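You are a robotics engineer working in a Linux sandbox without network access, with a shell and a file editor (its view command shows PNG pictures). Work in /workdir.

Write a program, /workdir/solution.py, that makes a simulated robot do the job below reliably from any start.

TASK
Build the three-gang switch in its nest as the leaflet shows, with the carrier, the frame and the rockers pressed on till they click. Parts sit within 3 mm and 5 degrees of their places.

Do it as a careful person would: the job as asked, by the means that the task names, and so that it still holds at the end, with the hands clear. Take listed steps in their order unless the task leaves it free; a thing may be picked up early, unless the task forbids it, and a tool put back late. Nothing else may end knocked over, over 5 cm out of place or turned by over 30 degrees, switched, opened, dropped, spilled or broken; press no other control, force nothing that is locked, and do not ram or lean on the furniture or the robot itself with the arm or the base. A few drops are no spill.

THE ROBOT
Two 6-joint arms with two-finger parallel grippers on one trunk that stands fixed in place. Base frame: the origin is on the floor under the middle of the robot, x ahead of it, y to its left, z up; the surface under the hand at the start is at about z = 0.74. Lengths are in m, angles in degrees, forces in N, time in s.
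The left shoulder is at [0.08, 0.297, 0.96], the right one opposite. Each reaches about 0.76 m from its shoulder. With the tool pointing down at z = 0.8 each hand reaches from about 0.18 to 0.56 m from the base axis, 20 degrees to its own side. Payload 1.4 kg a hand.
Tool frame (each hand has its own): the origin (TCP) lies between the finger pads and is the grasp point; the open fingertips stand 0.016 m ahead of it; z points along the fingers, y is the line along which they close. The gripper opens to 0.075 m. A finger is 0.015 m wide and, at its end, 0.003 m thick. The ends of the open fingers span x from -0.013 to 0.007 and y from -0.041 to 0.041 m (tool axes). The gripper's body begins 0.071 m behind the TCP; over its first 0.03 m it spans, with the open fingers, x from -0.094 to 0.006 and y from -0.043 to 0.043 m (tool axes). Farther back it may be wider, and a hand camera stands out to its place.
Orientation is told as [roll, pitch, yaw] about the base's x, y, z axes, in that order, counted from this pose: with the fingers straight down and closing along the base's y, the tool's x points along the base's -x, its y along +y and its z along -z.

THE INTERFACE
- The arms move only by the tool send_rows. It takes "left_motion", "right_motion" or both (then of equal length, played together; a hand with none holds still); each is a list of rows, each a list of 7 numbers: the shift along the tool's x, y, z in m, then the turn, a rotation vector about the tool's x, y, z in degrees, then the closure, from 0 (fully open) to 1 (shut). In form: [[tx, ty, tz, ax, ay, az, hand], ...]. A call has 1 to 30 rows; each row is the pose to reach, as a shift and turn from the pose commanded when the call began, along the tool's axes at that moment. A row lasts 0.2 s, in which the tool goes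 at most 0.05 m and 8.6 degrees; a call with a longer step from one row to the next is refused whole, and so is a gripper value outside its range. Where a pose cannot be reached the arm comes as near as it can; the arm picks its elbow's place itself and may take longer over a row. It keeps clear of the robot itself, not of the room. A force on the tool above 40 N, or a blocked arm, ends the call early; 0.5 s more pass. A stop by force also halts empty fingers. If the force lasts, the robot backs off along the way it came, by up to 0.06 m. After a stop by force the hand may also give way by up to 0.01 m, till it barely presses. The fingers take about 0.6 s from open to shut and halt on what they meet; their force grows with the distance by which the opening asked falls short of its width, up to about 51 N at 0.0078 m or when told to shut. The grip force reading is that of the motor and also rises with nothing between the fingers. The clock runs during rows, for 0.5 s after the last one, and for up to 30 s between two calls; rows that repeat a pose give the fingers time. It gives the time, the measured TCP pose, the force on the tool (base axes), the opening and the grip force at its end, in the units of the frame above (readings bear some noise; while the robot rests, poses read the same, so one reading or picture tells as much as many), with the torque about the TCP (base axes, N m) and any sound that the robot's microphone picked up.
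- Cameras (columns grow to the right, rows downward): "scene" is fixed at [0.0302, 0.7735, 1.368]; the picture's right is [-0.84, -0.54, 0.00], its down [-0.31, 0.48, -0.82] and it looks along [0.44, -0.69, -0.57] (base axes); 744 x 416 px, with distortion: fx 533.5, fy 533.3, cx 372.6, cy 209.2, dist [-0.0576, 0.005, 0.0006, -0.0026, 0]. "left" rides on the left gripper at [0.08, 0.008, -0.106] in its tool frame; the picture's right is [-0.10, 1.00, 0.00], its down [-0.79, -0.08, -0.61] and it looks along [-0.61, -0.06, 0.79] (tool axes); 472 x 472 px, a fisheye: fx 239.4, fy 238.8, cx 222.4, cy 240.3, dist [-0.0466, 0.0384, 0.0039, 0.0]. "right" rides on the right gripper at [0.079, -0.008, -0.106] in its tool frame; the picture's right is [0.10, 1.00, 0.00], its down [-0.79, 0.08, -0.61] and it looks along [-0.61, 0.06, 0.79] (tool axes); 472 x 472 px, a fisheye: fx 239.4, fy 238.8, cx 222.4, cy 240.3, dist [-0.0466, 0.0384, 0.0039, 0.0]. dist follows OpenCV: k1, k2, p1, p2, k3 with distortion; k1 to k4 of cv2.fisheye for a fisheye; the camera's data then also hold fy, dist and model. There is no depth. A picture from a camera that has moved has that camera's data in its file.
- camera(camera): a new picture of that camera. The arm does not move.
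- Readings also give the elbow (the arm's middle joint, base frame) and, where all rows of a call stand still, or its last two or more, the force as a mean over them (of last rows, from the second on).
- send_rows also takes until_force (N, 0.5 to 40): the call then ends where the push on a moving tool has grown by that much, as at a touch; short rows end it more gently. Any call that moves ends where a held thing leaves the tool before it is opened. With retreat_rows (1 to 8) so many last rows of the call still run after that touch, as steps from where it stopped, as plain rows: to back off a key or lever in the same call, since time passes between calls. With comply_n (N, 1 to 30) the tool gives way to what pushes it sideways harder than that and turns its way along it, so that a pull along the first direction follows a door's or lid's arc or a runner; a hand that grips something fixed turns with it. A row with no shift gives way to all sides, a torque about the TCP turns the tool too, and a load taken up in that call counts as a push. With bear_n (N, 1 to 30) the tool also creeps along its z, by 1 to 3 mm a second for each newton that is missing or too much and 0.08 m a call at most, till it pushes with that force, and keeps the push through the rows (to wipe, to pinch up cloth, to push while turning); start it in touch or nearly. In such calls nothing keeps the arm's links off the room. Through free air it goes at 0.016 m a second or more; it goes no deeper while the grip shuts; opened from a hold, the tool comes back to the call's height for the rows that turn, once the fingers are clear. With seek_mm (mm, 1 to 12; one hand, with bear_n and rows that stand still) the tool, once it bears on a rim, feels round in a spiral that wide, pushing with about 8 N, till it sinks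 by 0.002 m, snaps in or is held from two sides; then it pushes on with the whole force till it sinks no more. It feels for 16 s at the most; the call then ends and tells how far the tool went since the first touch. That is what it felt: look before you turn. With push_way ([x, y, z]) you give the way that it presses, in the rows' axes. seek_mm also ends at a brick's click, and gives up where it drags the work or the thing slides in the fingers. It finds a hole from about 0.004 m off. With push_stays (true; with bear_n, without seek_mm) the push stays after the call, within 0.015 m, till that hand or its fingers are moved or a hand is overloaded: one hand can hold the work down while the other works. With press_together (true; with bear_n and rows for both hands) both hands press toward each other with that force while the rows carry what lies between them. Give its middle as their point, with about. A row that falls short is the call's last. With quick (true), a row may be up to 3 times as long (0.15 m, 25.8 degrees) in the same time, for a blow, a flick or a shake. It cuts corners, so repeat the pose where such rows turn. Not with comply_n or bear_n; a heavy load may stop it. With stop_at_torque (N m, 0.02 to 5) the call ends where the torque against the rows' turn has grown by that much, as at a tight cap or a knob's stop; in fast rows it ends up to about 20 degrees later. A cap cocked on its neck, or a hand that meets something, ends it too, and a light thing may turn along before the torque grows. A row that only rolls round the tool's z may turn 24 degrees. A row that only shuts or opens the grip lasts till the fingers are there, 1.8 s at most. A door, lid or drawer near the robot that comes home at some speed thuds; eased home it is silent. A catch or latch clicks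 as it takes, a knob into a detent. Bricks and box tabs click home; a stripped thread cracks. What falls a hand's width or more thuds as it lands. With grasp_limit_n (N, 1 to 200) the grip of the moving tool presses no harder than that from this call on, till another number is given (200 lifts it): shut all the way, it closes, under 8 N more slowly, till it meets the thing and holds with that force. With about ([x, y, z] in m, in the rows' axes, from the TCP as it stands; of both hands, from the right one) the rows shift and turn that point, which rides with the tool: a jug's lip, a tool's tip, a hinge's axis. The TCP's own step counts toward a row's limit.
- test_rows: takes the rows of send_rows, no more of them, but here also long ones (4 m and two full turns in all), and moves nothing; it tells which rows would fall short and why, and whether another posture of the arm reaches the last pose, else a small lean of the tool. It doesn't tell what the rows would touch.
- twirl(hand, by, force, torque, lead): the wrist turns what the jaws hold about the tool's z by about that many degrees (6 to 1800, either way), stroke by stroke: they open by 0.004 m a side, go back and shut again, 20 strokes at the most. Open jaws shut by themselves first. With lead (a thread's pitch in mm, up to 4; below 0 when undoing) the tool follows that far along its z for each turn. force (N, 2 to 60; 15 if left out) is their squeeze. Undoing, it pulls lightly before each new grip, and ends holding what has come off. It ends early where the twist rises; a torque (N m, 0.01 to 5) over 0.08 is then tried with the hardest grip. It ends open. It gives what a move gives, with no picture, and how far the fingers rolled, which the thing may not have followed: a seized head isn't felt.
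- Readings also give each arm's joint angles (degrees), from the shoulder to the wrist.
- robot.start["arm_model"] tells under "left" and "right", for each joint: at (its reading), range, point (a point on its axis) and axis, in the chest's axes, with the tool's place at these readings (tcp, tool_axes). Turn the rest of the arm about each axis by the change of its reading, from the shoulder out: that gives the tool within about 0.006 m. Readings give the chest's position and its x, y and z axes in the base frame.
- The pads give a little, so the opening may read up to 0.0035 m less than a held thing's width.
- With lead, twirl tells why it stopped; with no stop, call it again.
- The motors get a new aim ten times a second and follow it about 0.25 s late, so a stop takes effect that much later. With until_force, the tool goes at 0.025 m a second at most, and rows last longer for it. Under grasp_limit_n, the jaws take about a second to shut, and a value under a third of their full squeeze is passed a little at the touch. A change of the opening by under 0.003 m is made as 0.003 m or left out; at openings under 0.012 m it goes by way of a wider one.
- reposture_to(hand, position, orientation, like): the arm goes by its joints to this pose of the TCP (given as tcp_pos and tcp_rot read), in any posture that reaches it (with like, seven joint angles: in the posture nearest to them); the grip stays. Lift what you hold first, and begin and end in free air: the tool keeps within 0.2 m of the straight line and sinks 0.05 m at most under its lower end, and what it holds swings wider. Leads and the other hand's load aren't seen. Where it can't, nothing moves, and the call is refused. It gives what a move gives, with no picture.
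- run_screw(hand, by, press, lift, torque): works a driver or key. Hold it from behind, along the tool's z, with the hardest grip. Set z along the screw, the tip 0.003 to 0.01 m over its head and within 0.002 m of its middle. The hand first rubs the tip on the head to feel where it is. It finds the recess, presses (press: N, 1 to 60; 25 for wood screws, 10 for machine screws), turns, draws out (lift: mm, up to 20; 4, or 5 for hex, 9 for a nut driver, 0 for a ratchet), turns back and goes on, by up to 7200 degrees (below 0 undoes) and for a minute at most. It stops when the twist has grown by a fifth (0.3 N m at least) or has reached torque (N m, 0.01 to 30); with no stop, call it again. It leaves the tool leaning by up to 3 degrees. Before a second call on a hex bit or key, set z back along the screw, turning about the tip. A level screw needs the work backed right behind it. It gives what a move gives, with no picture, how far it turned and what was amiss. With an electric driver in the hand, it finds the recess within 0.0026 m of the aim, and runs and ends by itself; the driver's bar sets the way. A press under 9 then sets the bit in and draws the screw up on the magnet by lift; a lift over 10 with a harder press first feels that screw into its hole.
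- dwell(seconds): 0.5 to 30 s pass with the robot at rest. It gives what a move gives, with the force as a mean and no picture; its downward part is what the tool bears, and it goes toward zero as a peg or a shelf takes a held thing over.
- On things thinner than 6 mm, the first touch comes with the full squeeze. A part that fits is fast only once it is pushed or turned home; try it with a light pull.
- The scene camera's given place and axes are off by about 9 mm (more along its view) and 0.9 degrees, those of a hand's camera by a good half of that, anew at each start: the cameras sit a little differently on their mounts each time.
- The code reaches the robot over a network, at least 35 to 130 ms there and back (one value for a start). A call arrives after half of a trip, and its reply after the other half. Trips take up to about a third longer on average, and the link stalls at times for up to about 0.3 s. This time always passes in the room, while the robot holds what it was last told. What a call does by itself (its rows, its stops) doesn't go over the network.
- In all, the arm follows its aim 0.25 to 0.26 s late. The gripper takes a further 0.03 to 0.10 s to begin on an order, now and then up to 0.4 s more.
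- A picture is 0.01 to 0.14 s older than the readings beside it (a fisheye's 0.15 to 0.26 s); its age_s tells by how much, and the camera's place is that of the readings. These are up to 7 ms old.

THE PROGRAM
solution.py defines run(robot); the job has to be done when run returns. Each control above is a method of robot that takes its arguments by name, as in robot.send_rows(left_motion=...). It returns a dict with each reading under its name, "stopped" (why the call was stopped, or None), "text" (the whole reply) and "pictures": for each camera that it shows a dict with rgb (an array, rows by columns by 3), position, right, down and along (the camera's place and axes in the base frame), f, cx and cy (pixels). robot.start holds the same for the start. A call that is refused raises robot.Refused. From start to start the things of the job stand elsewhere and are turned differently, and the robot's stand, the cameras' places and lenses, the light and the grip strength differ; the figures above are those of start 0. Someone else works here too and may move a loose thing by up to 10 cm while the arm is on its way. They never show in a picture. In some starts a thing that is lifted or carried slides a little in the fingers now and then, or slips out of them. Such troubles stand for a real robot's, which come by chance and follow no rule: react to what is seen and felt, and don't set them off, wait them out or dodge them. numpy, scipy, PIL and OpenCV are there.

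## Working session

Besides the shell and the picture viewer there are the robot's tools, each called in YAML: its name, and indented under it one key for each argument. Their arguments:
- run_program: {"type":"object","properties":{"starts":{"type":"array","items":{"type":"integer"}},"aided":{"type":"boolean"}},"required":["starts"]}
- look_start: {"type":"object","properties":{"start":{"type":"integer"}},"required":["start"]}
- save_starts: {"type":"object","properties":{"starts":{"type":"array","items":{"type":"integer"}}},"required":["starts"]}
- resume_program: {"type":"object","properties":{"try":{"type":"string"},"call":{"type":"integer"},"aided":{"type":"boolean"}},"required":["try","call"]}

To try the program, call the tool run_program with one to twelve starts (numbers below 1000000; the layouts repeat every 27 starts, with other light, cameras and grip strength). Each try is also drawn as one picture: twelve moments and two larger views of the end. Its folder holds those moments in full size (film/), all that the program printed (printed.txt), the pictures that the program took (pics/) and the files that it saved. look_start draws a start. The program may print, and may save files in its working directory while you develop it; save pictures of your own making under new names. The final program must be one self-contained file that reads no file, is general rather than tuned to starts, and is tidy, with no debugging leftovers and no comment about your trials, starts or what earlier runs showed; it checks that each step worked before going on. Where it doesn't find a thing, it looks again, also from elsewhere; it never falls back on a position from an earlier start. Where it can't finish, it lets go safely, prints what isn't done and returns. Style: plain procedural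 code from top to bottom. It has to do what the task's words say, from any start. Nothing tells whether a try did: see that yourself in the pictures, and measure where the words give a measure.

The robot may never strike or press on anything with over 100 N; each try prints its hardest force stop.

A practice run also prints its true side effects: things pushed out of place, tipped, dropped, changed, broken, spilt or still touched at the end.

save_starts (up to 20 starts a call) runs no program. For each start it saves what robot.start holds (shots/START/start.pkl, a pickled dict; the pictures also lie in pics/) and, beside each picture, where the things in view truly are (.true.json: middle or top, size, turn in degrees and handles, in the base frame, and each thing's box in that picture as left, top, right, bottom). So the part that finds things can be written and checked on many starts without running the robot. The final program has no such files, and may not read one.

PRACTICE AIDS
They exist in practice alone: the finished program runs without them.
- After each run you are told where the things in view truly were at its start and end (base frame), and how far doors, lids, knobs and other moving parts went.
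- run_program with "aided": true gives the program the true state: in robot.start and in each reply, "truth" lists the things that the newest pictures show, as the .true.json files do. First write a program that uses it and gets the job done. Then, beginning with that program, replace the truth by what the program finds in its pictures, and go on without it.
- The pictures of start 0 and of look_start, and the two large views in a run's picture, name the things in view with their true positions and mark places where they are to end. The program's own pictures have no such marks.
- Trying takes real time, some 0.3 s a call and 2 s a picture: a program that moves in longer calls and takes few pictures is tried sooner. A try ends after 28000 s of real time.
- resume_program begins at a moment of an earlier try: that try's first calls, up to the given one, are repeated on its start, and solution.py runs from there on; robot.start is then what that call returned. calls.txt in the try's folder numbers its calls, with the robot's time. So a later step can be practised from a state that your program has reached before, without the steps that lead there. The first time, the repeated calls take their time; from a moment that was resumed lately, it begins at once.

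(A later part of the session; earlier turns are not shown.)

```bash
cd /workdir && ls && wc -l lib*.py dv.py && cat lib0.py
```

```text
__pycache__
an1.py
an2.py
an3.py
cam.py
dev.py
dimfit.pkl
dims.py
dims2.py
dims3.py
dimviews.pkl
dv.py
edge.py
ex2.py
ex3.py
exp.py
fing.py
head.py
kin.py
kinba.py
lay.py
lib0.py
lib1.py
lib2.py
lib3.py
lib3_old.py
lib4.py
mont.py
nest27.pkl
nestba.py
o1.txt
o2.txt
pics
runs
sh.py
shots
show.py
solution.py
start0
sv56.pkl
sv57.pkl
sv58.pkl
sv61.pkl
sv64.pkl
sv65.pkl
sv68.pkl
sv72.pkl
sv74.pkl
sv77.pkl
t1.py
t10.py
t11.py
t12.py
t13.py
t14.py
t15.py
t16.py
t17.py
t18.py
t19.py
t2.py
t3.py
t4.py
t5.py
t6.py
t7.py
t8.py
t9.py
v
  525 lib0.py
  207 lib1.py
  290 lib2.py
  276 lib3.py
   52 lib3_old.py
  216 lib4.py
   52 dv.py
 1618 total
import functools
import itertools
from types import SimpleNamespace

import cv2
import numpy as np
from numpy.linalg import inv, norm
from scipy.optimize import least_squares
from scipy.spatial.transform import Rotation

MM = 0.001
TABLE = 0.74
HANDS = ("left", "right")
SIDE = {"left": 1, "right": -1}
DOWN = np.diag([-1.0, 1.0, -1.0])
OPEN = 0.075

# What the program has found out so far; run() fills it.
S = SimpleNamespace()


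# ---------------------------------------------------------------- poses

def pose(rot=np.eye(3), at=(0, 0, 0)):
    T = np.eye(4)
    T[:3, :3], T[:3, 3] = rot, at
    return T


def shift(x=0.0, y=0.0, z=0.0):
    return pose(at=(x, y, z))


def turn(axis, degrees):
    c, s = np.cos(np.radians(degrees)), np.sin(np.radians(degrees))
    i, j = {"x": (1, 2), "y": (2, 0), "z": (0, 1)}[axis]
    T = np.eye(4)
    T[i, i], T[i, j], T[j, i], T[j, j] = c, -s, s, c
    return T


def twist(v):
    """The pose for a rotation vector (radians) followed by a shift."""
    return pose(cv2.Rodrigues(np.array(v[:3], float))[0], v[3:6])


def untwist(T):
    return np.r_[Rotation.from_matrix(T[:3, :3]).as_rotvec(), T[:3, 3]]


def apply(T, points):
    return np.asarray(points) @ T[:3, :3].T + T[:3, 3]


def angle(A, B):
    return np.degrees(np.arccos(np.clip((np.trace(A[:3, :3].T @ B[:3, :3]) - 1) / 2, -1, 1)))


def blend(A, B, share):
    return A @ twist(untwist(inv(A) @ B) * share)


def aimed(at, heading=0.0, tilt=0.0):
    """A tool pose whose fingers lean out by tilt towards heading."""
    return shift(*at) @ turn("z", heading) @ turn("y", -tilt) @ pose(DOWN)


def yaw_of(T):
    return np.degrees(np.arctan2(T[1, 0], T[0, 0]))


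# ---------------------------------------------------------------- the arms

UPPER_ARM, FOREARM, ELBOW_BEND = 0.264, 0.2522, np.radians(13.76)
WRIST, HAND_LENGTH, HAND_OFFSET, SHOULDER_OFFSET = 0.074, 0.1665, 0.0437, 0.02
JOINT_LOW = np.radians([-140, -80, 10, -86, 6, -115])
JOINT_HIGH = np.radians([165, 114, 170, 86, 174, 115])
STICKING = np.radians([0.35, 0.85, 0.8, 0.5, 0.35, 0.45])
CREEP = np.radians([0, 0.12, 0, 0.03, 0, 0])


def arm_base(hand):
    return np.array([0.06, 0.3 * SIDE[hand], 0.96])


def forward(hand, q):
    side, up = SIDE[hand], np.array([0, 0, 1.0])
    out = np.array([np.cos(q[0]), -side * np.sin(q[0]), 0])
    across = np.array([-out[1], out[0], 0])
    slope, pitch = q[1] + q[2] - ELBOW_BEND, np.pi - q[1] - q[2] - q[3]
    down, ahead = out * np.sin(pitch) - up * np.cos(pitch), out * np.cos(pitch) + up * np.sin(pitch)
    wrist = (arm_base(hand) + WRIST * down
             + out * (SHOULDER_OFFSET + UPPER_ARM * np.sin(q[1]) + FOREARM * np.sin(slope))
             + up * (UPPER_ARM * np.cos(q[1]) + FOREARM * np.cos(slope)))
    z = down * np.sin(q[4]) - side * across * np.cos(q[4])
    beside = across * np.sin(q[4]) + side * down * np.cos(q[4])
    x = -ahead * np.cos(q[5]) - side * beside * np.sin(q[5])
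    y = beside * np.cos(q[5]) - side * ahead * np.sin(q[5])
    return pose(np.column_stack([x, y, z]), wrist + HAND_OFFSET * x + HAND_LENGTH * z)


def inverse(hand, T):
    """Joint angles for one or many tool poses, and the length the arm has to spare."""
    side = SIDE[hand]
    x, y, z = T[..., :3, 0], T[..., :3, 1], T[..., :3, 2]
    wrist = T[..., :3, 3] - HAND_OFFSET * x - HAND_LENGTH * z - arm_base(hand)
    swing = np.arctan2(wrist[..., 1], wrist[..., 0])
    c, s = np.cos(swing), np.sin(swing)
    pitch = np.arctan2(z[..., 0] * c + z[..., 1] * s, -z[..., 2])
    lean = np.arcsin(np.clip(z[..., 1] * c - z[..., 0] * s, -1, 1))
    far = np.hypot(wrist[..., 0], wrist[..., 1]) - SHOULDER_OFFSET - WRIST * np.sin(pitch)
    high = wrist[..., 2] + WRIST * np.cos(pitch)
    span = np.hypot(far, high)
    bend = np.arccos(np.clip((span ** 2 - UPPER_ARM ** 2 - FOREARM ** 2) / (2 * UPPER_ARM * FOREARM), -1, 1))
    shoulder = np.arctan2(far, high) - np.arctan2(FOREARM * np.sin(bend), UPPER_ARM + FOREARM * np.cos(bend))
    ahead = np.stack([c * np.cos(pitch), s * np.cos(pitch), np.sin(pitch)], -1)
    roll = np.arctan2((y * ahead).sum(-1), -(x * ahead).sum(-1))
    elbow = bend + ELBOW_BEND
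    q = [-side * swing, shoulder, elbow, np.pi - pitch - shoulder - elbow, np.pi / 2 + side * lean, -side * roll]
    return np.stack(q, -1), UPPER_ARM + FOREARM - span


def reachable(hand, T, spare=0.006):
    q, left_over = inverse(hand, T)
    return (left_over > spare) & (q > JOINT_LOW).all(-1) & (q < JOINT_HIGH).all(-1)


def weight_levers(q):
    """How hard gravity pulls on each joint, in shares of its pull on the stretched arm."""
    pitch = np.pi - q[1] - q[2] - q[3]
    hand = np.sin(pitch) * (0.4 + 0.6 * np.sin(q[4]))
    forearm = 0.8 * np.sin(q[1] + q[2] - ELBOW_BEND) + 0.2 * hand
    return np.array([0, 0.55 * np.sin(q[1]) + 0.45 * forearm, forearm, hand, -np.cos(pitch) * np.cos(q[4]), 0])


def true_pose(hand, q, errors=None):
    """Where the tool really is when the motors read q: offsets, sag and the tool's seat."""
    e = S.errors[hand] if errors is None else errors
    return forward(hand, q + e[:6] + e[6:12] * weight_levers(q)) @ twist(e[12:18])


def motor_pose(hand, T):
    """The pose that the motors read when the tool really is at T."""
    e = S.errors[hand]
    real = inverse(hand, T @ inv(twist(e[12:18])))[0]
    q = real - e[:6]
    return forward(hand, q - e[6:12] * weight_levers(q))


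def reading(hand, reply=None):
    reply = reply or S.reply
    rot = Rotation.from_euler("xyz", reply[hand + "_tcp_rot"], degrees=True).as_matrix()
    return pose(rot @ DOWN, reply[hand + "_tcp_pos"])


def where(hand):
    return true_pose(hand, inverse(hand, reading(hand))[0])


def width(hand):
    return S.reply[hand + "_width"]


def between(A, B, step=0.035, degrees=7.0):
    count = int(np.ceil(max(norm((B - A)[:3, 3]) / step, angle(A, B) / degrees, 1)))
    return [blend(A, B, (k + 1) / count) for k in range(count)]


def play(hand, poses, gap=None, **options):
    """Send motor poses as rows. Returns False if the call ended early or fell short."""
    if gap is not None:
        S.gap[hand] = gap
    closure = float(np.clip(1 - S.gap[hand] / OPEN, 0, 1))
    poses = [T for A, B in zip([S.command[hand]] + poses, poses) for T in between(A, B, 0.046, 8.4)]
    for first in range(0, len(poses), 30):
        batch, back = poses[first:first + 30], inv(S.command[hand])
        steps = [untwist(back @ T) for T in batch]
        rows = [[*map(float, v[3:]), *map(float, np.degrees(v[:3])), closure] for v in steps]
        S.reply = S.robot.send_rows(**{hand + "_motion": rows}, **options)
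        S.command[hand] = batch[-1]
        S.clicks += "snap" in S.reply["text"] or "click" in S.reply["text"]
        if S.reply["stopped"] or "out of reach" in S.reply["text"]:
            S.command[hand], S.rests[hand] = reading(hand), 0
            return False
    return True


def easing(hand, T, rows=16):
    """Rows that rock the joints to and fro about T, ever less, which frees them of their friction."""
    q = inverse(hand, T)[0] - CREEP
    return [forward(hand, q + STICKING * strength * (-1) ** k)
            for k, strength in enumerate(np.r_[np.linspace(1.9, 0.4, rows), 0])]


def swing(hand, A, B):
    """Motor poses from A to B with all joints turning evenly."""
    qa, qb = inverse(hand, A)[0], inverse(hand, B)[0]
    count = int(np.ceil(np.degrees(np.abs(qb - qa).max()) / 6)) + 1
    poses = [A]
    for k in range(count):
        poses += between(poses[-1], forward(hand, qa + (qb - qa) * (k + 1) / count), 0.045, 8.2)
    return poses[1:]


def move(hand, T, gap=None, step=0.035, ease=True):
    """Straight to the true pose T."""
    goal = motor_pose(hand, T)
    return play(hand, between(S.command[hand], goal, step) + (easing(hand, goal) if ease else []), gap)


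def settle(hand, T, within, tries):
    """Come to rest at the true pose T, as nearly as the joints' friction allows; within counts along the room's axes."""
    for attempt in range(tries):
        if not move(hand, T, step=0.01):
            return False
        if norm((where(hand) - T)[:3, 3] / within) < 1 + 0.15 * attempt:
            break
    return True


# ---------------------------------------------------------------- pictures

def project(pic, points):
    """Pixels of points given in the fisheye camera's frame."""
    k, off = pic["dist"], np.hypot(points[..., 0], points[..., 1]) + 1e-12
    t = np.arctan2(off, points[..., 2])
    t2 = t * t
    scale = t * (1 + t2 * (k[0] + t2 * (k[1] + t2 * (k[2] + t2 * k[3])))) / off
    return np.stack([pic["cx"] + pic["f"] * scale * points[..., 0],
                     pic["cy"] + pic["fy"] * scale * points[..., 1]], -1)


def rays(pic, pixels):
    k = pic["dist"]
    x, y = (pixels[..., 0] - pic["cx"]) / pic["f"], (pixels[..., 1] - pic["cy"]) / pic["fy"]
    off = np.hypot(x, y) + 1e-12
    grid = np.linspace(0, 1.6, 800)
    t = np.interp(off, grid * (1 + k[0] * grid ** 2 + k[1] * grid ** 4 + k[2] * grid ** 6 + k[3] * grid ** 8), grid)
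    return np.stack([np.sin(t) * x / off, np.sin(t) * y / off, np.cos(t)], -1)


def given_pose(pic):
    u, _, v = np.linalg.svd(np.column_stack([pic["right"], pic["down"], pic["along"]]))
    return pose(u @ v, pic["position"])


def camera_pose(pic):
    return true_pose(pic["hand"], pic["q"]) @ S.mount[pic["hand"]]


def prepare(pic, hand, gap):
    """Add to a picture the joint angles, the camera's true pose and the colour gradients."""
    pic = dict(pic, hand=hand, gap=gap)
    pic["q"] = inverse(hand, given_pose(pic) @ inv(S.given_mount[hand]))[0]
    pic["pose"] = camera_pose(pic)
    rgb = cv2.GaussianBlur(pic["rgb"].astype(np.float32), (0, 0), 0.6)
    tones = np.dstack([rgb.mean(2), 2 * (rgb[..., 0] - rgb[..., 1]), 1.5 * (rgb[..., 2] - rgb[..., 1])])
    pic["dx"], pic["dy"] = cv2.Scharr(tones, -1, 1, 0) / 32, cv2.Scharr(tones, -1, 0, 1) / 32
    return pic


def look(hand):
    return prepare(S.robot.camera(camera=hand)["pictures"][hand], hand, width(hand))


def in_view(pic, pixels, margin=4):
    size = np.array(pic["rgb"].shape[1::-1])
    return ((pixels > margin) & (pixels < size - 1 - margin)).all(-1) & (
        norm(pixels - [pic["cx"], pic["cy"]], axis=-1) < 1.02 * pic["f"] - margin)


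def lookup(image, pixels):
    at = np.clip(np.rint(pixels).astype(int), 0, np.array(image.shape[1::-1]) - 1)
    return image[at[..., 1], at[..., 0]]


# ---------------------------------------------------------------- edge models

def rectangle(x, y, z, length, depth, inside=0):
    """Four edges; inside is +1 where the inside is brighter, -1 where darker, 0 if either."""
    corners = [(x + a * length / 2, y + b * depth / 2, z) for a, b in ((-1, -1), (1, -1), (1, 1), (-1, 1))]
    return [(corners[k], corners[(k + 1) % 4], inside) for k in range(4)]


def circle(x, y, z, radius, inside=0):
    corners = [(x + 1.05 * radius * np.cos(a), y + 1.05 * radius * np.sin(a), z) for a in np.arange(10) * np.pi / 5]
    return [(corners[k], corners[(k + 1) % 10], inside) for k in range(10)]


def box_edges(x, y, low, high, length, depth):
    top, foot = rectangle(x, y, high, length, depth), rectangle(x, y, low, length, depth)
    return top + foot + [(a[0], b[0], 0) for a, b in zip(top, foot)]


def spans(boxes):
    """Lowest and highest corners of boxes given in mm as (x, y, low, high, length, depth)."""
    return np.array([[(x - length / 2, y - depth / 2, low), (x + length / 2, y + depth / 2, high)]
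                     for x, y, low, high, length, depth in boxes], float).reshape(-1, 2, 3) * MM


def edge_model(edges, boxes=(), step=1.5):
    """Points along edges, and the boxes that may hide them; from mm."""
    points, ways, signs = [np.zeros((0, 3))], [np.zeros((0, 3))], []
    for a, b, sign in edges:
        a, b = np.array(a, float), np.array(b, float)
        length = norm(b - a)
        count = max(1, round((length - 2) / step))
        share = 0.5 + ((np.arange(count) + 0.5) / count - 0.5) * max(length - 2, 0) / length
        points.append(a + share[:, None] * (b - a))
        ways.append(np.tile((b - a) / length, (count, 1)))
        signs += [sign] * count
    return SimpleNamespace(points=np.vstack(points) * MM, ways=np.vstack(ways), signs=np.array(signs, int),
                           faces=np.zeros((len(signs), 2, 3)), bevels=np.zeros(len(signs)), boxes=spans(boxes))


def picked(model, which):
    return SimpleNamespace(**{name: value if name == "boxes" else value[which] for name, value in vars(model).items()})


def joined(models):
    return SimpleNamespace(**{name: np.concatenate([getattr(m, name) for m in models]) for name in vars(models[0])})


def inside(points, boxes, margin=0.0):
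    return ((points[..., None, :] > boxes[:, 0] - margin) & (points[..., None, :] < boxes[:, 1] + margin)).all(-1).any(-1)


def solid(layers, marks=(), step=1.2):
    """The edge model of a body made of layers, each some boxes and the bevel of their outer edges."""
    body, models = spans([box for boxes, _ in layers for box in boxes]), [edge_model(marks, (), step)]
    for boxes, bevel in layers:
        for box in boxes:
            model = edge_model(box_edges(*box), [box], step)
            across = np.sign(model.points - model.boxes[0].mean(0))[:, None] * np.eye(3)
            model.faces = across[np.abs(model.ways) < 0.5].reshape(-1, 2, 3)
            filled = [inside(model.points + 1e-4 * (a * model.faces[:, 0] + b * model.faces[:, 1]), body)
                      for a, b in ((1, 1), (1, -1), (-1, 1))]
            outer = (np.abs(model.points) > np.abs(spans(boxes)).max((0, 1)) - 1e-6)[:, :2].any(1)
            model.bevels = bevel * MM * outer
            end = np.abs((model.points - model.boxes[0].mean(0)) * model.ways).sum(1) + model.bevels
            whole = end < np.abs((model.boxes[0, 1] - model.boxes[0, 0]) * model.ways).sum(1) / 2
            models.append(picked(model, ~np.any(filled, axis=0) & whole))
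    return joined(models)


def outline(model, eye):
    """Where the edges show from this eye, bevels allowed for, and how sharp they look."""
    facing = np.einsum("nij,nj->ni", model.faces, eye - model.points)
    crease = (facing > 0).all(1)
    first = np.where(crease, 0.5, (facing[:, 0] > 0) == (facing.sum(1) > 0))[:, None]
    cut = first * model.faces[:, 0] + (1 - first) * model.faces[:, 1]
    sharp = np.where(crease, 0.5 / (1 + (model.bevels / (0.6 * MM)) ** 2), 1.0)
    return model.points - cut * model.bevels[:, None], sharp


def hidden(points, eye, boxes):
    """Which points the boxes hide from the eye."""
    way = (eye - points + 1e-10)[:, None]
    a, b = (boxes[:, 0] + 2e-5 - points[:, None]) / way, (boxes[:, 1] - 2e-5 - points[:, None]) / way
    return (np.maximum(np.minimum(a, b).max(2), 0) < np.minimum(np.maximum(a, b).min(2), 1)).any(1)


def edge_pixels(pic, T, points, ways):
    """Pixels and outward normals of edge points; T takes them to the camera's frame."""
    pixels = project(pic, apply(T, points))
    along = project(pic, apply(T, points + ways * 1e-4)) - pixels
    along /= norm(along, axis=1, keepdims=True) + 1e-12
    return pixels, np.column_stack([along[:, 1], -along[:, 0]])


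def match_edges(pic, T, model, reach, covered=None):
    """Find in the picture the edge nearest to each visible model point."""
    points, sharp = outline(model, inv(T)[:3, 3])
    pixels, normals = edge_pixels(pic, T, points, model.ways)
    seen = in_view(pic, pixels) & ~hidden(model.points, inv(T)[:3, 3], model.boxes)
    if covered is not None:
        seen &= ~lookup(covered, pixels)
    pixels, normals, signs = pixels[seen], normals[seen], model.signs[seen, None]
    if not seen.any():
        return points[seen], pixels, normals, np.zeros(0), np.zeros(0)
    offsets = np.arange(-np.ceil(2.5 * reach + 1), np.ceil(2.5 * reach + 1) + 0.1, 0.5)
    at = (pixels[:, None] + offsets[:, None] * normals[:, None]).astype(np.float32)
    slope = (cv2.remap(pic["dx"], at, None, cv2.INTER_CUBIC) * normals[:, None, :1]
             + cv2.remap(pic["dy"], at, None, cv2.INTER_CUBIC) * normals[:, None, 1:])
    strength = np.where(signs == 0, norm(slope, axis=2), np.maximum(0, slope[..., 0] * signs))
    peaks = (strength[:, 1:-1] >= strength[:, :-2]) & (strength[:, 1:-1] > strength[:, 2:])
    merit = peaks * np.sqrt(strength[:, 1:-1]) * np.exp(-0.5 * (offsets[1:-1] / (1.5 * reach)) ** 2)
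    row, k = np.arange(len(pixels)), merit.argmax(1) + 1
    before, peak, after = strength[row, k - 1], strength[row, k], strength[row, k + 1]
    off = offsets[k] + np.clip(0.25 * (before - after) / np.minimum(before - 2 * peak + after, -1e-6), -0.5, 0.5)
    weights = (merit.max(1) > 0) * peak ** 2 / (peak ** 2 + 16) * np.exp(-0.5 * (off / reach) ** 2)
    return points[seen], pixels + normals * off[:, None], normals, weights * sharp[seen], sharp[seen]


def fit_edges(views, T, spread, reaches=(3, 2, 1.5, 1, 1, 0.7, 0.7), seat=np.eye(4)):
    """Move the pose T till the model's edges lie on those in the pictures.

    views holds (picture, camera pose, model, covered pixels). spread says how far T may be
    off about (degrees) and along (mm) its own axes; the model sits at seat in T.
    Returns the model's pose and the share of its edges found.
    """
    scale, v, score = np.r_[np.radians(spread[:3]), np.array(spread[3:]) * MM], np.zeros(6), 0.0
    for reach in reaches:
        normal, side, found = np.eye(6), v.copy(), np.zeros(2)
        for pic, camera, model, covered in views:
            start = inv(camera) @ T
            points, pixels, normals, weights, worth = match_edges(pic, start @ twist(v * scale) @ seat, model, reach, covered)
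            misses = [((project(pic, apply(start @ twist((v + d) * scale) @ seat, points)) - pixels) * normals).sum(1)
                      for d in np.vstack([np.zeros(6), np.eye(6) * 1e-3])]
            slopes = (np.array(misses[1:]) - misses[0]) / 1e-3
            normal += (slopes * weights) @ slopes.T
            side += (slopes * weights) @ misses[0]
            found += weights.sum(), worth.sum()
        v -= np.linalg.solve(normal, side)
        score = found[0] / max(found[1], 10)
    return T @ twist(v * scale) @ seat, score


def search_edges(pic, T, model, pixels_off, yaws=(0,), scales=(1,), covered=None):
    """The pose near T (model to camera) whose edges fit best, over shifts, turns and distances."""
    slope = cv2.GaussianBlur(np.dstack([pic["dx"][..., 0], pic["dy"][..., 0]]), (0, 0), 1.2)
    slope /= norm(slope, axis=2, keepdims=True) + 4
    if covered is not None:
        slope[covered] = 0
    pad = 2 * pixels_off + 1
    slope = np.pad(slope, ((pad, pad), (pad, pad), (0, 0)))
    seen = ~hidden(model.points, inv(T)[:3, 3], model.boxes)
    seen &= np.cumsum(seen) % max(1, seen.sum() // 200) == 0
    best = (-np.inf, T, np.zeros(2))
    for yaw, scale in itertools.product(yaws, scales):
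        tried = T @ turn("z", yaw)
        tried[:3, 3] *= scale
        pixels, normals = edge_pixels(pic, tried, model.points[seen], model.ways[seen])
        corners = np.clip(np.rint(pixels).astype(int) + pad - pixels_off, 0, np.array(slope.shape[1::-1]) - pad)
        votes = np.zeros((pad, pad), np.float32)
        for (u, v), normal, sign in zip(corners, normals.astype(np.float32), model.signs[seen]):
            vote = slope[v:v + pad, u:u + pad] @ normal
            votes += vote * sign if sign else 0.6 * np.abs(vote)
        if votes.max() > best[0]:
            best = (votes.max(), tried, np.array(np.unravel_index(votes.argmax(), votes.shape))[::-1] - pixels_off)
    _, T, off = best
    middle = project(pic, T[:3, 3])
    return twist(np.r_[np.cross(rays(pic, middle), rays(pic, middle + off)), 0, 0, 0]) @ T


# ---------------------------------------------------------------- the fingers

def finger_model(gap):
    """The fingers' outline as their own camera sees it, in the tool's frame."""
    edges = []
    for side in (-1, 1):
        for a, b in (((6.8, 2.6, 15), (6.8, 5.6, -2)), ((7, 6.3, -9), (7, 16.1, -33)),
                     ((-11, -0.1, 14), (-41.6, 1.55, -22)), ((7, -0.3, 16), (7, 2.7, 16))):
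            edges.append((*[(x, side * (gap / MM / 2 + y), z) for x, y, z in (a, b)], 0))
    model = edge_model(edges, step=1.5)
    return picked(model, np.repeat(np.arange(len(model.points)), np.where(model.points[:, 2] > 15.9 * MM, 4, 1)))


def fill(mask, pic, T, corners, value=1):
    """Paint the outline of a convex body with these corners."""
    pairs = np.array(list(itertools.combinations(range(len(corners)), 2)))
    share = np.linspace(0, 1, 5)[:, None, None]
    points = (corners[pairs[:, 0]] * share + corners[pairs[:, 1]] * (1 - share)).reshape(-1, 3)
    outline = cv2.convexHull(np.rint(project(pic, apply(T, points)) * 8).astype(np.int32))
    cv2.fillConvexPoly(mask, outline, value, cv2.LINE_8, 3)


def finger_pieces(gap):
    """Each finger as convex pieces, in the tool's frame."""
    levels = [(16, -6.5, 0, 2.5), (-6, -25, 0, 6.3), (-45, -60, 0, 22), (-62, -94, 0, 24)]
    return [np.array([(x, side * (gap / MM / 2 + y), z) for z, back, inner, outer in pair
                      for x, y in ((7, inner), (7, outer), (back, inner), (back, inner + 2.5))]) * MM
            for side in (-1, 1) for pair in zip(levels, levels[1:])]


def hand_mask(pic, margin=2):
    """The pixels that the hand itself covers."""
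    mask, T = np.zeros(pic["rgb"].shape[:2], np.uint8), inv(S.mount[pic["hand"]])
    for piece in finger_pieces(pic["gap"]):
        fill(mask, pic, T, piece)
    mask[int(project(pic, apply(T, [0.007, 0, -0.05]))[1]):] = 1
    return cv2.dilate(mask, np.ones((2 * margin + 1,) * 2, np.uint8)) > 0


# ---------------------------------------------------------------- the nest
# Its frame: origin in the middle of the housing's top, x along it towards the lamp, y towards the bar.

PITCH = 30
FIXTURE_EDGES = [edge for a in (-1, 1) for edge in rectangle(a * 57.5, 0, -6.6, 9.5, 29.6, 1) + [
    edge for b in (-1, 1) for edge in rectangle(a * 34, b * 31.45, -6.6, 21.7, 9.7, 1)
    + circle(a * 66.8, b * 37.8, -13.3, 4.1, 1)]]
HOUSING_EDGES = (rectangle(0, 0, 0, 104, 52, 1) + rectangle(0, 17.95, 0, 72.3, 9.1, -1)
                 + rectangle(44.45, 0.25, 0, 8.4, 14.4, -1)
                 + [edge for x in (-PITCH, 0, PITCH) for edge in
                    rectangle(x, 0.4, 0, 12.4, 20.55, -1) + rectangle(x, -17.35, 0, 14.4, 10.1, -1)])
HOUSING_BOX = (0, 0, -14, 0, 104, 52)
EMPTY_NEST = edge_model(FIXTURE_EDGES + HOUSING_EDGES, [HOUSING_BOX], 2)


def start_up(robot):
    S.robot, S.reply = robot, robot.start
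    S.command = {hand: reading(hand) for hand in HANDS}
    S.loose, S.built, S.fixtures, S.upset, S.held, S.working = [], [], [], set(), None, None
    S.gap = {hand: OPEN for hand in HANDS}
    S.rests = {hand: 30 for hand in HANDS}
    S.errors = {hand: np.zeros(18) for hand in HANDS}
    S.gains = {hand: np.ones(3, np.float32) for hand in HANDS}
    S.given_mount, S.mount, S.sightings, S.nest, S.clicks = {}, {}, [], None, 0
    for hand in HANDS:
        model = robot.start["arm_model"][hand]
        u, _, v = np.linalg.svd(np.array(model["tool_axes"]).T)
        tool = pose(u @ v, robot.start[hand + "_tcp_pos"])
        S.given_mount[hand] = S.mount[hand] = inv(tool) @ given_pose(robot.start["pictures"][hand])


def fit_mount(hand, pics):
    """Where the camera really sits on the hand, from the fingers' outline at several openings."""
    views = [(pic, np.eye(4), finger_model(pic["gap"]), None) for pic in pics]
    by_hue = [(dict(pic, dx=pic["dx"][..., [1, 1]], dy=pic["dy"][..., [1, 1]]), *rest) for pic, *rest in views]
    given, spread, best = inv(S.given_mount[hand]), (0.4, 0.4, 0.4, 10, 10, 10), (0, None)
    for along, (pic, _, model, _) in itertools.product(np.arange(-0.018, 0.013, 0.006), by_hue[::2]):
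        T = pose(given[:3, :3], search_edges(pic, shift(z=along) @ given, model, 26)[:3, 3])
        best = max(best, fit_edges(by_hue, T, spread, (4, 3, 3, 2, 2, 1.5))[::-1], key=lambda found: found[0])
    T, score = fit_edges(views, best[1], spread, (1.5, 1, 1, 0.7, 0.7))
    return score, inv(T)
```

```bash
cd /workdir && cat lib1.py
```

```text
from lib0 import *

CAMERA_BOX = apply(shift(80, 0, -106) @ turn("y", -37), list(itertools.product((-11, 11), (-14, -5, 5, 14), (-28, -17, -7, 3)))) * MM
HAND_CORNERS = np.vstack([CAMERA_BOX, np.array([(x, y, z) for x, z in ((7, 16), (-13, 16), (7, -71), (-97, -51))
                                                for y in (-43, 43)]) * MM])
SAFE = TABLE + 0.075


def lifted(T, level=SAFE):
    """The pose raised till all of the hand and its load is above the level."""
    points = HAND_CORNERS
    if S.held:
        points = np.vstack([points, apply(S.held.pose, S.held.corners)])
    return shift(z=max(0, level - apply(T, points)[:, 2].min())) @ T


def drawn_in(hand, T):
    """The pose, brought towards the arm's base till the arm reaches it."""
    way = (arm_base(hand) - T[:3, 3]) * [1, 1, 0]
    for back in np.arange(0, 0.2, 0.004):
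        if inverse(hand, shift(*way / norm(way) * back) @ T)[1] > 0.004:
            break
    return shift(*way / norm(way) * back) @ T


def travel(hand, T, gap=None, level=SAFE, ease=False):
    """To the true pose T by way of the free room above the table."""
    goal = motor_pose(hand, T)
    first, last = (drawn_in(hand, lifted(P, level)) for P in (S.command[hand], goal))
    poses = [S.command[hand]]
    for P in [first] + [drawn_in(hand, lifted(P, level)) for P in swing(hand, first, last)] + [goal]:
        poses += between(poses[-1], P, 0.045, 8.3)
    if not play(hand, poses[1:] + (easing(hand, goal) if ease else [goal] * 2), gap):
        return False
    # A stop leaves the commanded pose unknown; the places where the arm comes to rest tell it anew.
    while S.rests[hand] < 4 and play(hand, easing(hand, goal)):
        S.rests[hand] += 1
        S.command[hand] = blend(S.command[hand], reading(hand), 1 / S.rests[hand])
    return True


def park(hand, gap=None):
    return travel(hand, aimed((0.27, 0.45 * SIDE[hand], 0.93), 15 * SIDE[hand]), gap)


# ---------------------------------------------------------------- colours

MAT = np.array([57.0, 88.0, 76.0], np.float32)


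def balanced(pic):
    """The picture with its colours scaled so that the mat has its usual green."""
    if "balanced" not in pic:
        rgb = cv2.GaussianBlur(pic["rgb"].astype(np.float32), (0, 0), 0.8)
        some = cv2.blur(rgb, (5, 5))[::4, ::4].reshape(-1, 3)
        green = some[(some[:, 1] > 1.15 * some[:, 0] + 3) & (some[:, 1] > some[:, 2]) & (some[:, 2] > 0.5 * some[:, 1])]
        if len(green) > 200:
            S.gains[pic["hand"]] = MAT / np.median(green, axis=0)
        pic["balanced"] = rgb * S.gains[pic["hand"]]
    return pic["balanced"]


def chroma(rgb):
    """Redness, blueness and lightness."""
    r, g, b = np.moveaxis(np.log(rgb + 6), -1, 0)
    return r - g, b - g, g - np.log(MAT[1] + 6)


def from_above(pic, level, step=0.002):
    """The table as seen from above: colours, which of them are valid, and their places."""
    x, y = np.meshgrid(np.arange(0.2, 0.86, step), np.arange(-0.66, 0.66, step))
    places = np.dstack([x, y, np.full_like(x, level)])
    pixels = project(pic, apply(inv(pic["pose"]), places))
    valid = in_view(pic, pixels) & ~lookup(hand_mask(pic, 4), pixels)
    return cv2.remap(balanced(pic), pixels.astype(np.float32), None, cv2.INTER_LINEAR), valid, places


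# ---------------------------------------------------------------- finding the nest

NEST_TOP = TABLE + 0.024


def fit_nest(pic, guess, model=EMPTY_NEST, pixels_off=0, covered=None):
    """The nest's pose in the camera's frame, from a guess of it, and the share of its edges found."""
    covered = hand_mask(pic) if covered is None else covered
    if pixels_off:
        wide = pixels_off > 15
        guess = search_edges(pic, guess, model, pixels_off, (-9, -6, -3, 0, 3, 6, 9) if wide else (0,),
                             (0.94, 0.97, 1, 1.03, 1.06) if wide else (0.98, 1, 1.02), covered)
    return fit_edges([(pic, np.eye(4), model, covered)], guess, [2, 2, 2, 4, 4, 4])


def find_nest(pics):
    """The nest is the large blue-grey thing whose edges fit the model."""
    best = (0, np.eye(4))
    for pic in pics:
        rgb, valid, places = from_above(pic, NEST_TOP - 0.012)
        red, blue, _ = chroma(rgb)
        mask = cv2.morphologyEx((valid & (red > -0.25) & (red < 0.12) & (blue > -0.03)).astype(np.uint8),
                                cv2.MORPH_CLOSE, np.ones((5, 5)))
        count, labels, stats, _ = cv2.connectedComponentsWithStats(cv2.morphologyEx(mask, cv2.MORPH_OPEN, np.ones((9, 9))))
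        for k in np.nonzero((stats[:, 4] > 2000) & (stats[:, 4] < 6500))[0]:
            middle, sides, slant = cv2.minAreaRect((places[labels == k][:, :2] / MM).astype(np.float32))
            for flip in (0, 180):
                guess = shift(middle[0] * MM, middle[1] * MM, NEST_TOP) @ turn("z", slant + flip + 90 * (sides[1] > sides[0]))
                T, score = fit_nest(pic, inv(pic["pose"]) @ guess, pixels_off=20)
                best = max(best, (score, pic["pose"] @ T), key=lambda found: found[0])
    return best


# ---------------------------------------------------------------- calibrating the arms on the nest

ERROR_SPREAD = np.r_[np.radians([1.2, 1.5, 1.5, 1.5, 1.5, 3, 0.01, 0.6, 0.6, 0.5, 0.4, 0.01, 0.7, 0.7, 0.7]), 0.002, 0.002, 0.003]


def calibrate():
    """Fit the arms' errors and the nest's place to all sightings of the nest."""
    def unpack(v):
        return ({"left": v[:18] * ERROR_SPREAD, "right": v[18:36] * ERROR_SPREAD},
                shift(v[36] * 0.01, v[37] * 0.01, NEST_TOP) @ turn("z", v[38]))

    def misses(v):
        errors, nest = unpack(v)
        out = [v[:36]]
        for hand, q, seen in S.sightings:
            miss = untwist(inv(true_pose(hand, q, errors[hand]) @ S.mount[hand] @ seen) @ nest)
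            far = norm(seen[:3, 3]) / 0.2
            out += [miss[:3] / np.radians(0.15 + 0.15 * far ** 2), miss[3:] / ((0.5 + 0.3 * far ** 2) * MM)]
        return np.concatenate(out)

    v = np.r_[S.errors["left"] / ERROR_SPREAD, S.errors["right"] / ERROR_SPREAD, S.nest[:2, 3] * 100, yaw_of(S.nest)]
    S.errors, S.nest = unpack(least_squares(misses, v, loss="soft_l1", f_scale=2, max_nfev=15, ftol=1e-4).x)
    return misses(v)


def viewpoint(hand, target, heading, tilt, distance, off=22):
    """The tool pose whose camera sees the target at this distance, off degrees from the fingers' direction."""
    T = aimed((0, 0, 0), heading, tilt)
    sight = apply(T @ turn("y", -off), [0, 0, distance])
    return shift(*np.array(target) - sight - apply(T, S.mount[hand][:3, 3])) @ T


def sight_nest(pic, pixels_off):
    T, score = fit_nest(pic, inv(pic["pose"]) @ S.nest, pixels_off=pixels_off)
    if score > 0.6:
        S.sightings.append((pic["hand"], pic["q"], T))
    return score


def calibrate_arm(hand):
    """Look at the nest from many sides. Returns the pictures."""
    pics = []
    for heading, tilt, distance in [(0, 12, 0.27), (35, 30, 0.22), (0, 38, 0.21), (-35, 15, 0.2),
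                                    (-90, 42, 0.21), (-90, 25, 0.2), (-60, 30, 0.26), (0, 25, 0.19)]:
        T = viewpoint(hand, S.nest[:3, 3], heading * SIDE[hand], tilt, distance, 15)
        travel(hand, drawn_in(hand, lifted(T, TABLE + 0.06)), level=TABLE + 0.06)
        pics.append(look(hand))
        score = sight_nest(pics[-1], 30 if len(pics) < 3 else 10)
        note("nest %.2f" % score)
        if len(pics) < 3:
            calibrate()
    calibrate()
    return pics


def overview(hand, aside=0.0):
    """Pictures of this arm's half of the table."""
    pics = []
    for x, y, tilt in [(0.3, 0.4, 0), (0.44, 0.47, 15), (0.57, 0.48, 27), (0.6, 0.28, 27), (0.53, 0.08, 24),
                       (0.42, 0.12, 15), (0.29, 0.15, 0)]:
        travel(hand, drawn_in(hand, aimed((x - abs(aside), y * SIDE[hand] + aside, 0.92), 0, tilt)), OPEN)
        pics.append(look(hand))
    return pics


def calibrate_camera(hand):
    for aside in (0, -0.08, 0.06):
        pics = []
        for gap in (0.075, 0.045, 0.015):
            travel(hand, aimed((0.3 - abs(aside), (0.42 + aside) * SIDE[hand], 0.88), 0, -20), gap)
            play(hand, [S.command[hand]] * 2)
            pics.append(look(hand))
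        score, S.mount[hand] = fit_mount(hand, pics)
        note("mount %.2f" % score, tw(inv(S.given_mount[hand]) @ S.mount[hand]))
        if score > 0.65:
            return


def get_ready():
    """Find the nest and learn the errors of the cameras and arms. Returns pictures of the whole table."""
    pics = []
    for hand in HANDS:
        park(hand)
    for hand in HANDS:
        calibrate_camera(hand)
        for aside in (0, -0.05, 0.05):
            pics += overview(hand, aside)
            if S.nest is None:
                score, T = find_nest(pics[-7:])
                S.nest = shift(*T[:2, 3], NEST_TOP) @ turn("z", yaw_of(T)) if score > 0.55 else None
            if S.nest is not None:
                break
        else:
            return []
        pics += calibrate_arm(hand)
        park(hand)
    return [dict(pic, pose=camera_pose(pic)) for pic in pics]
```

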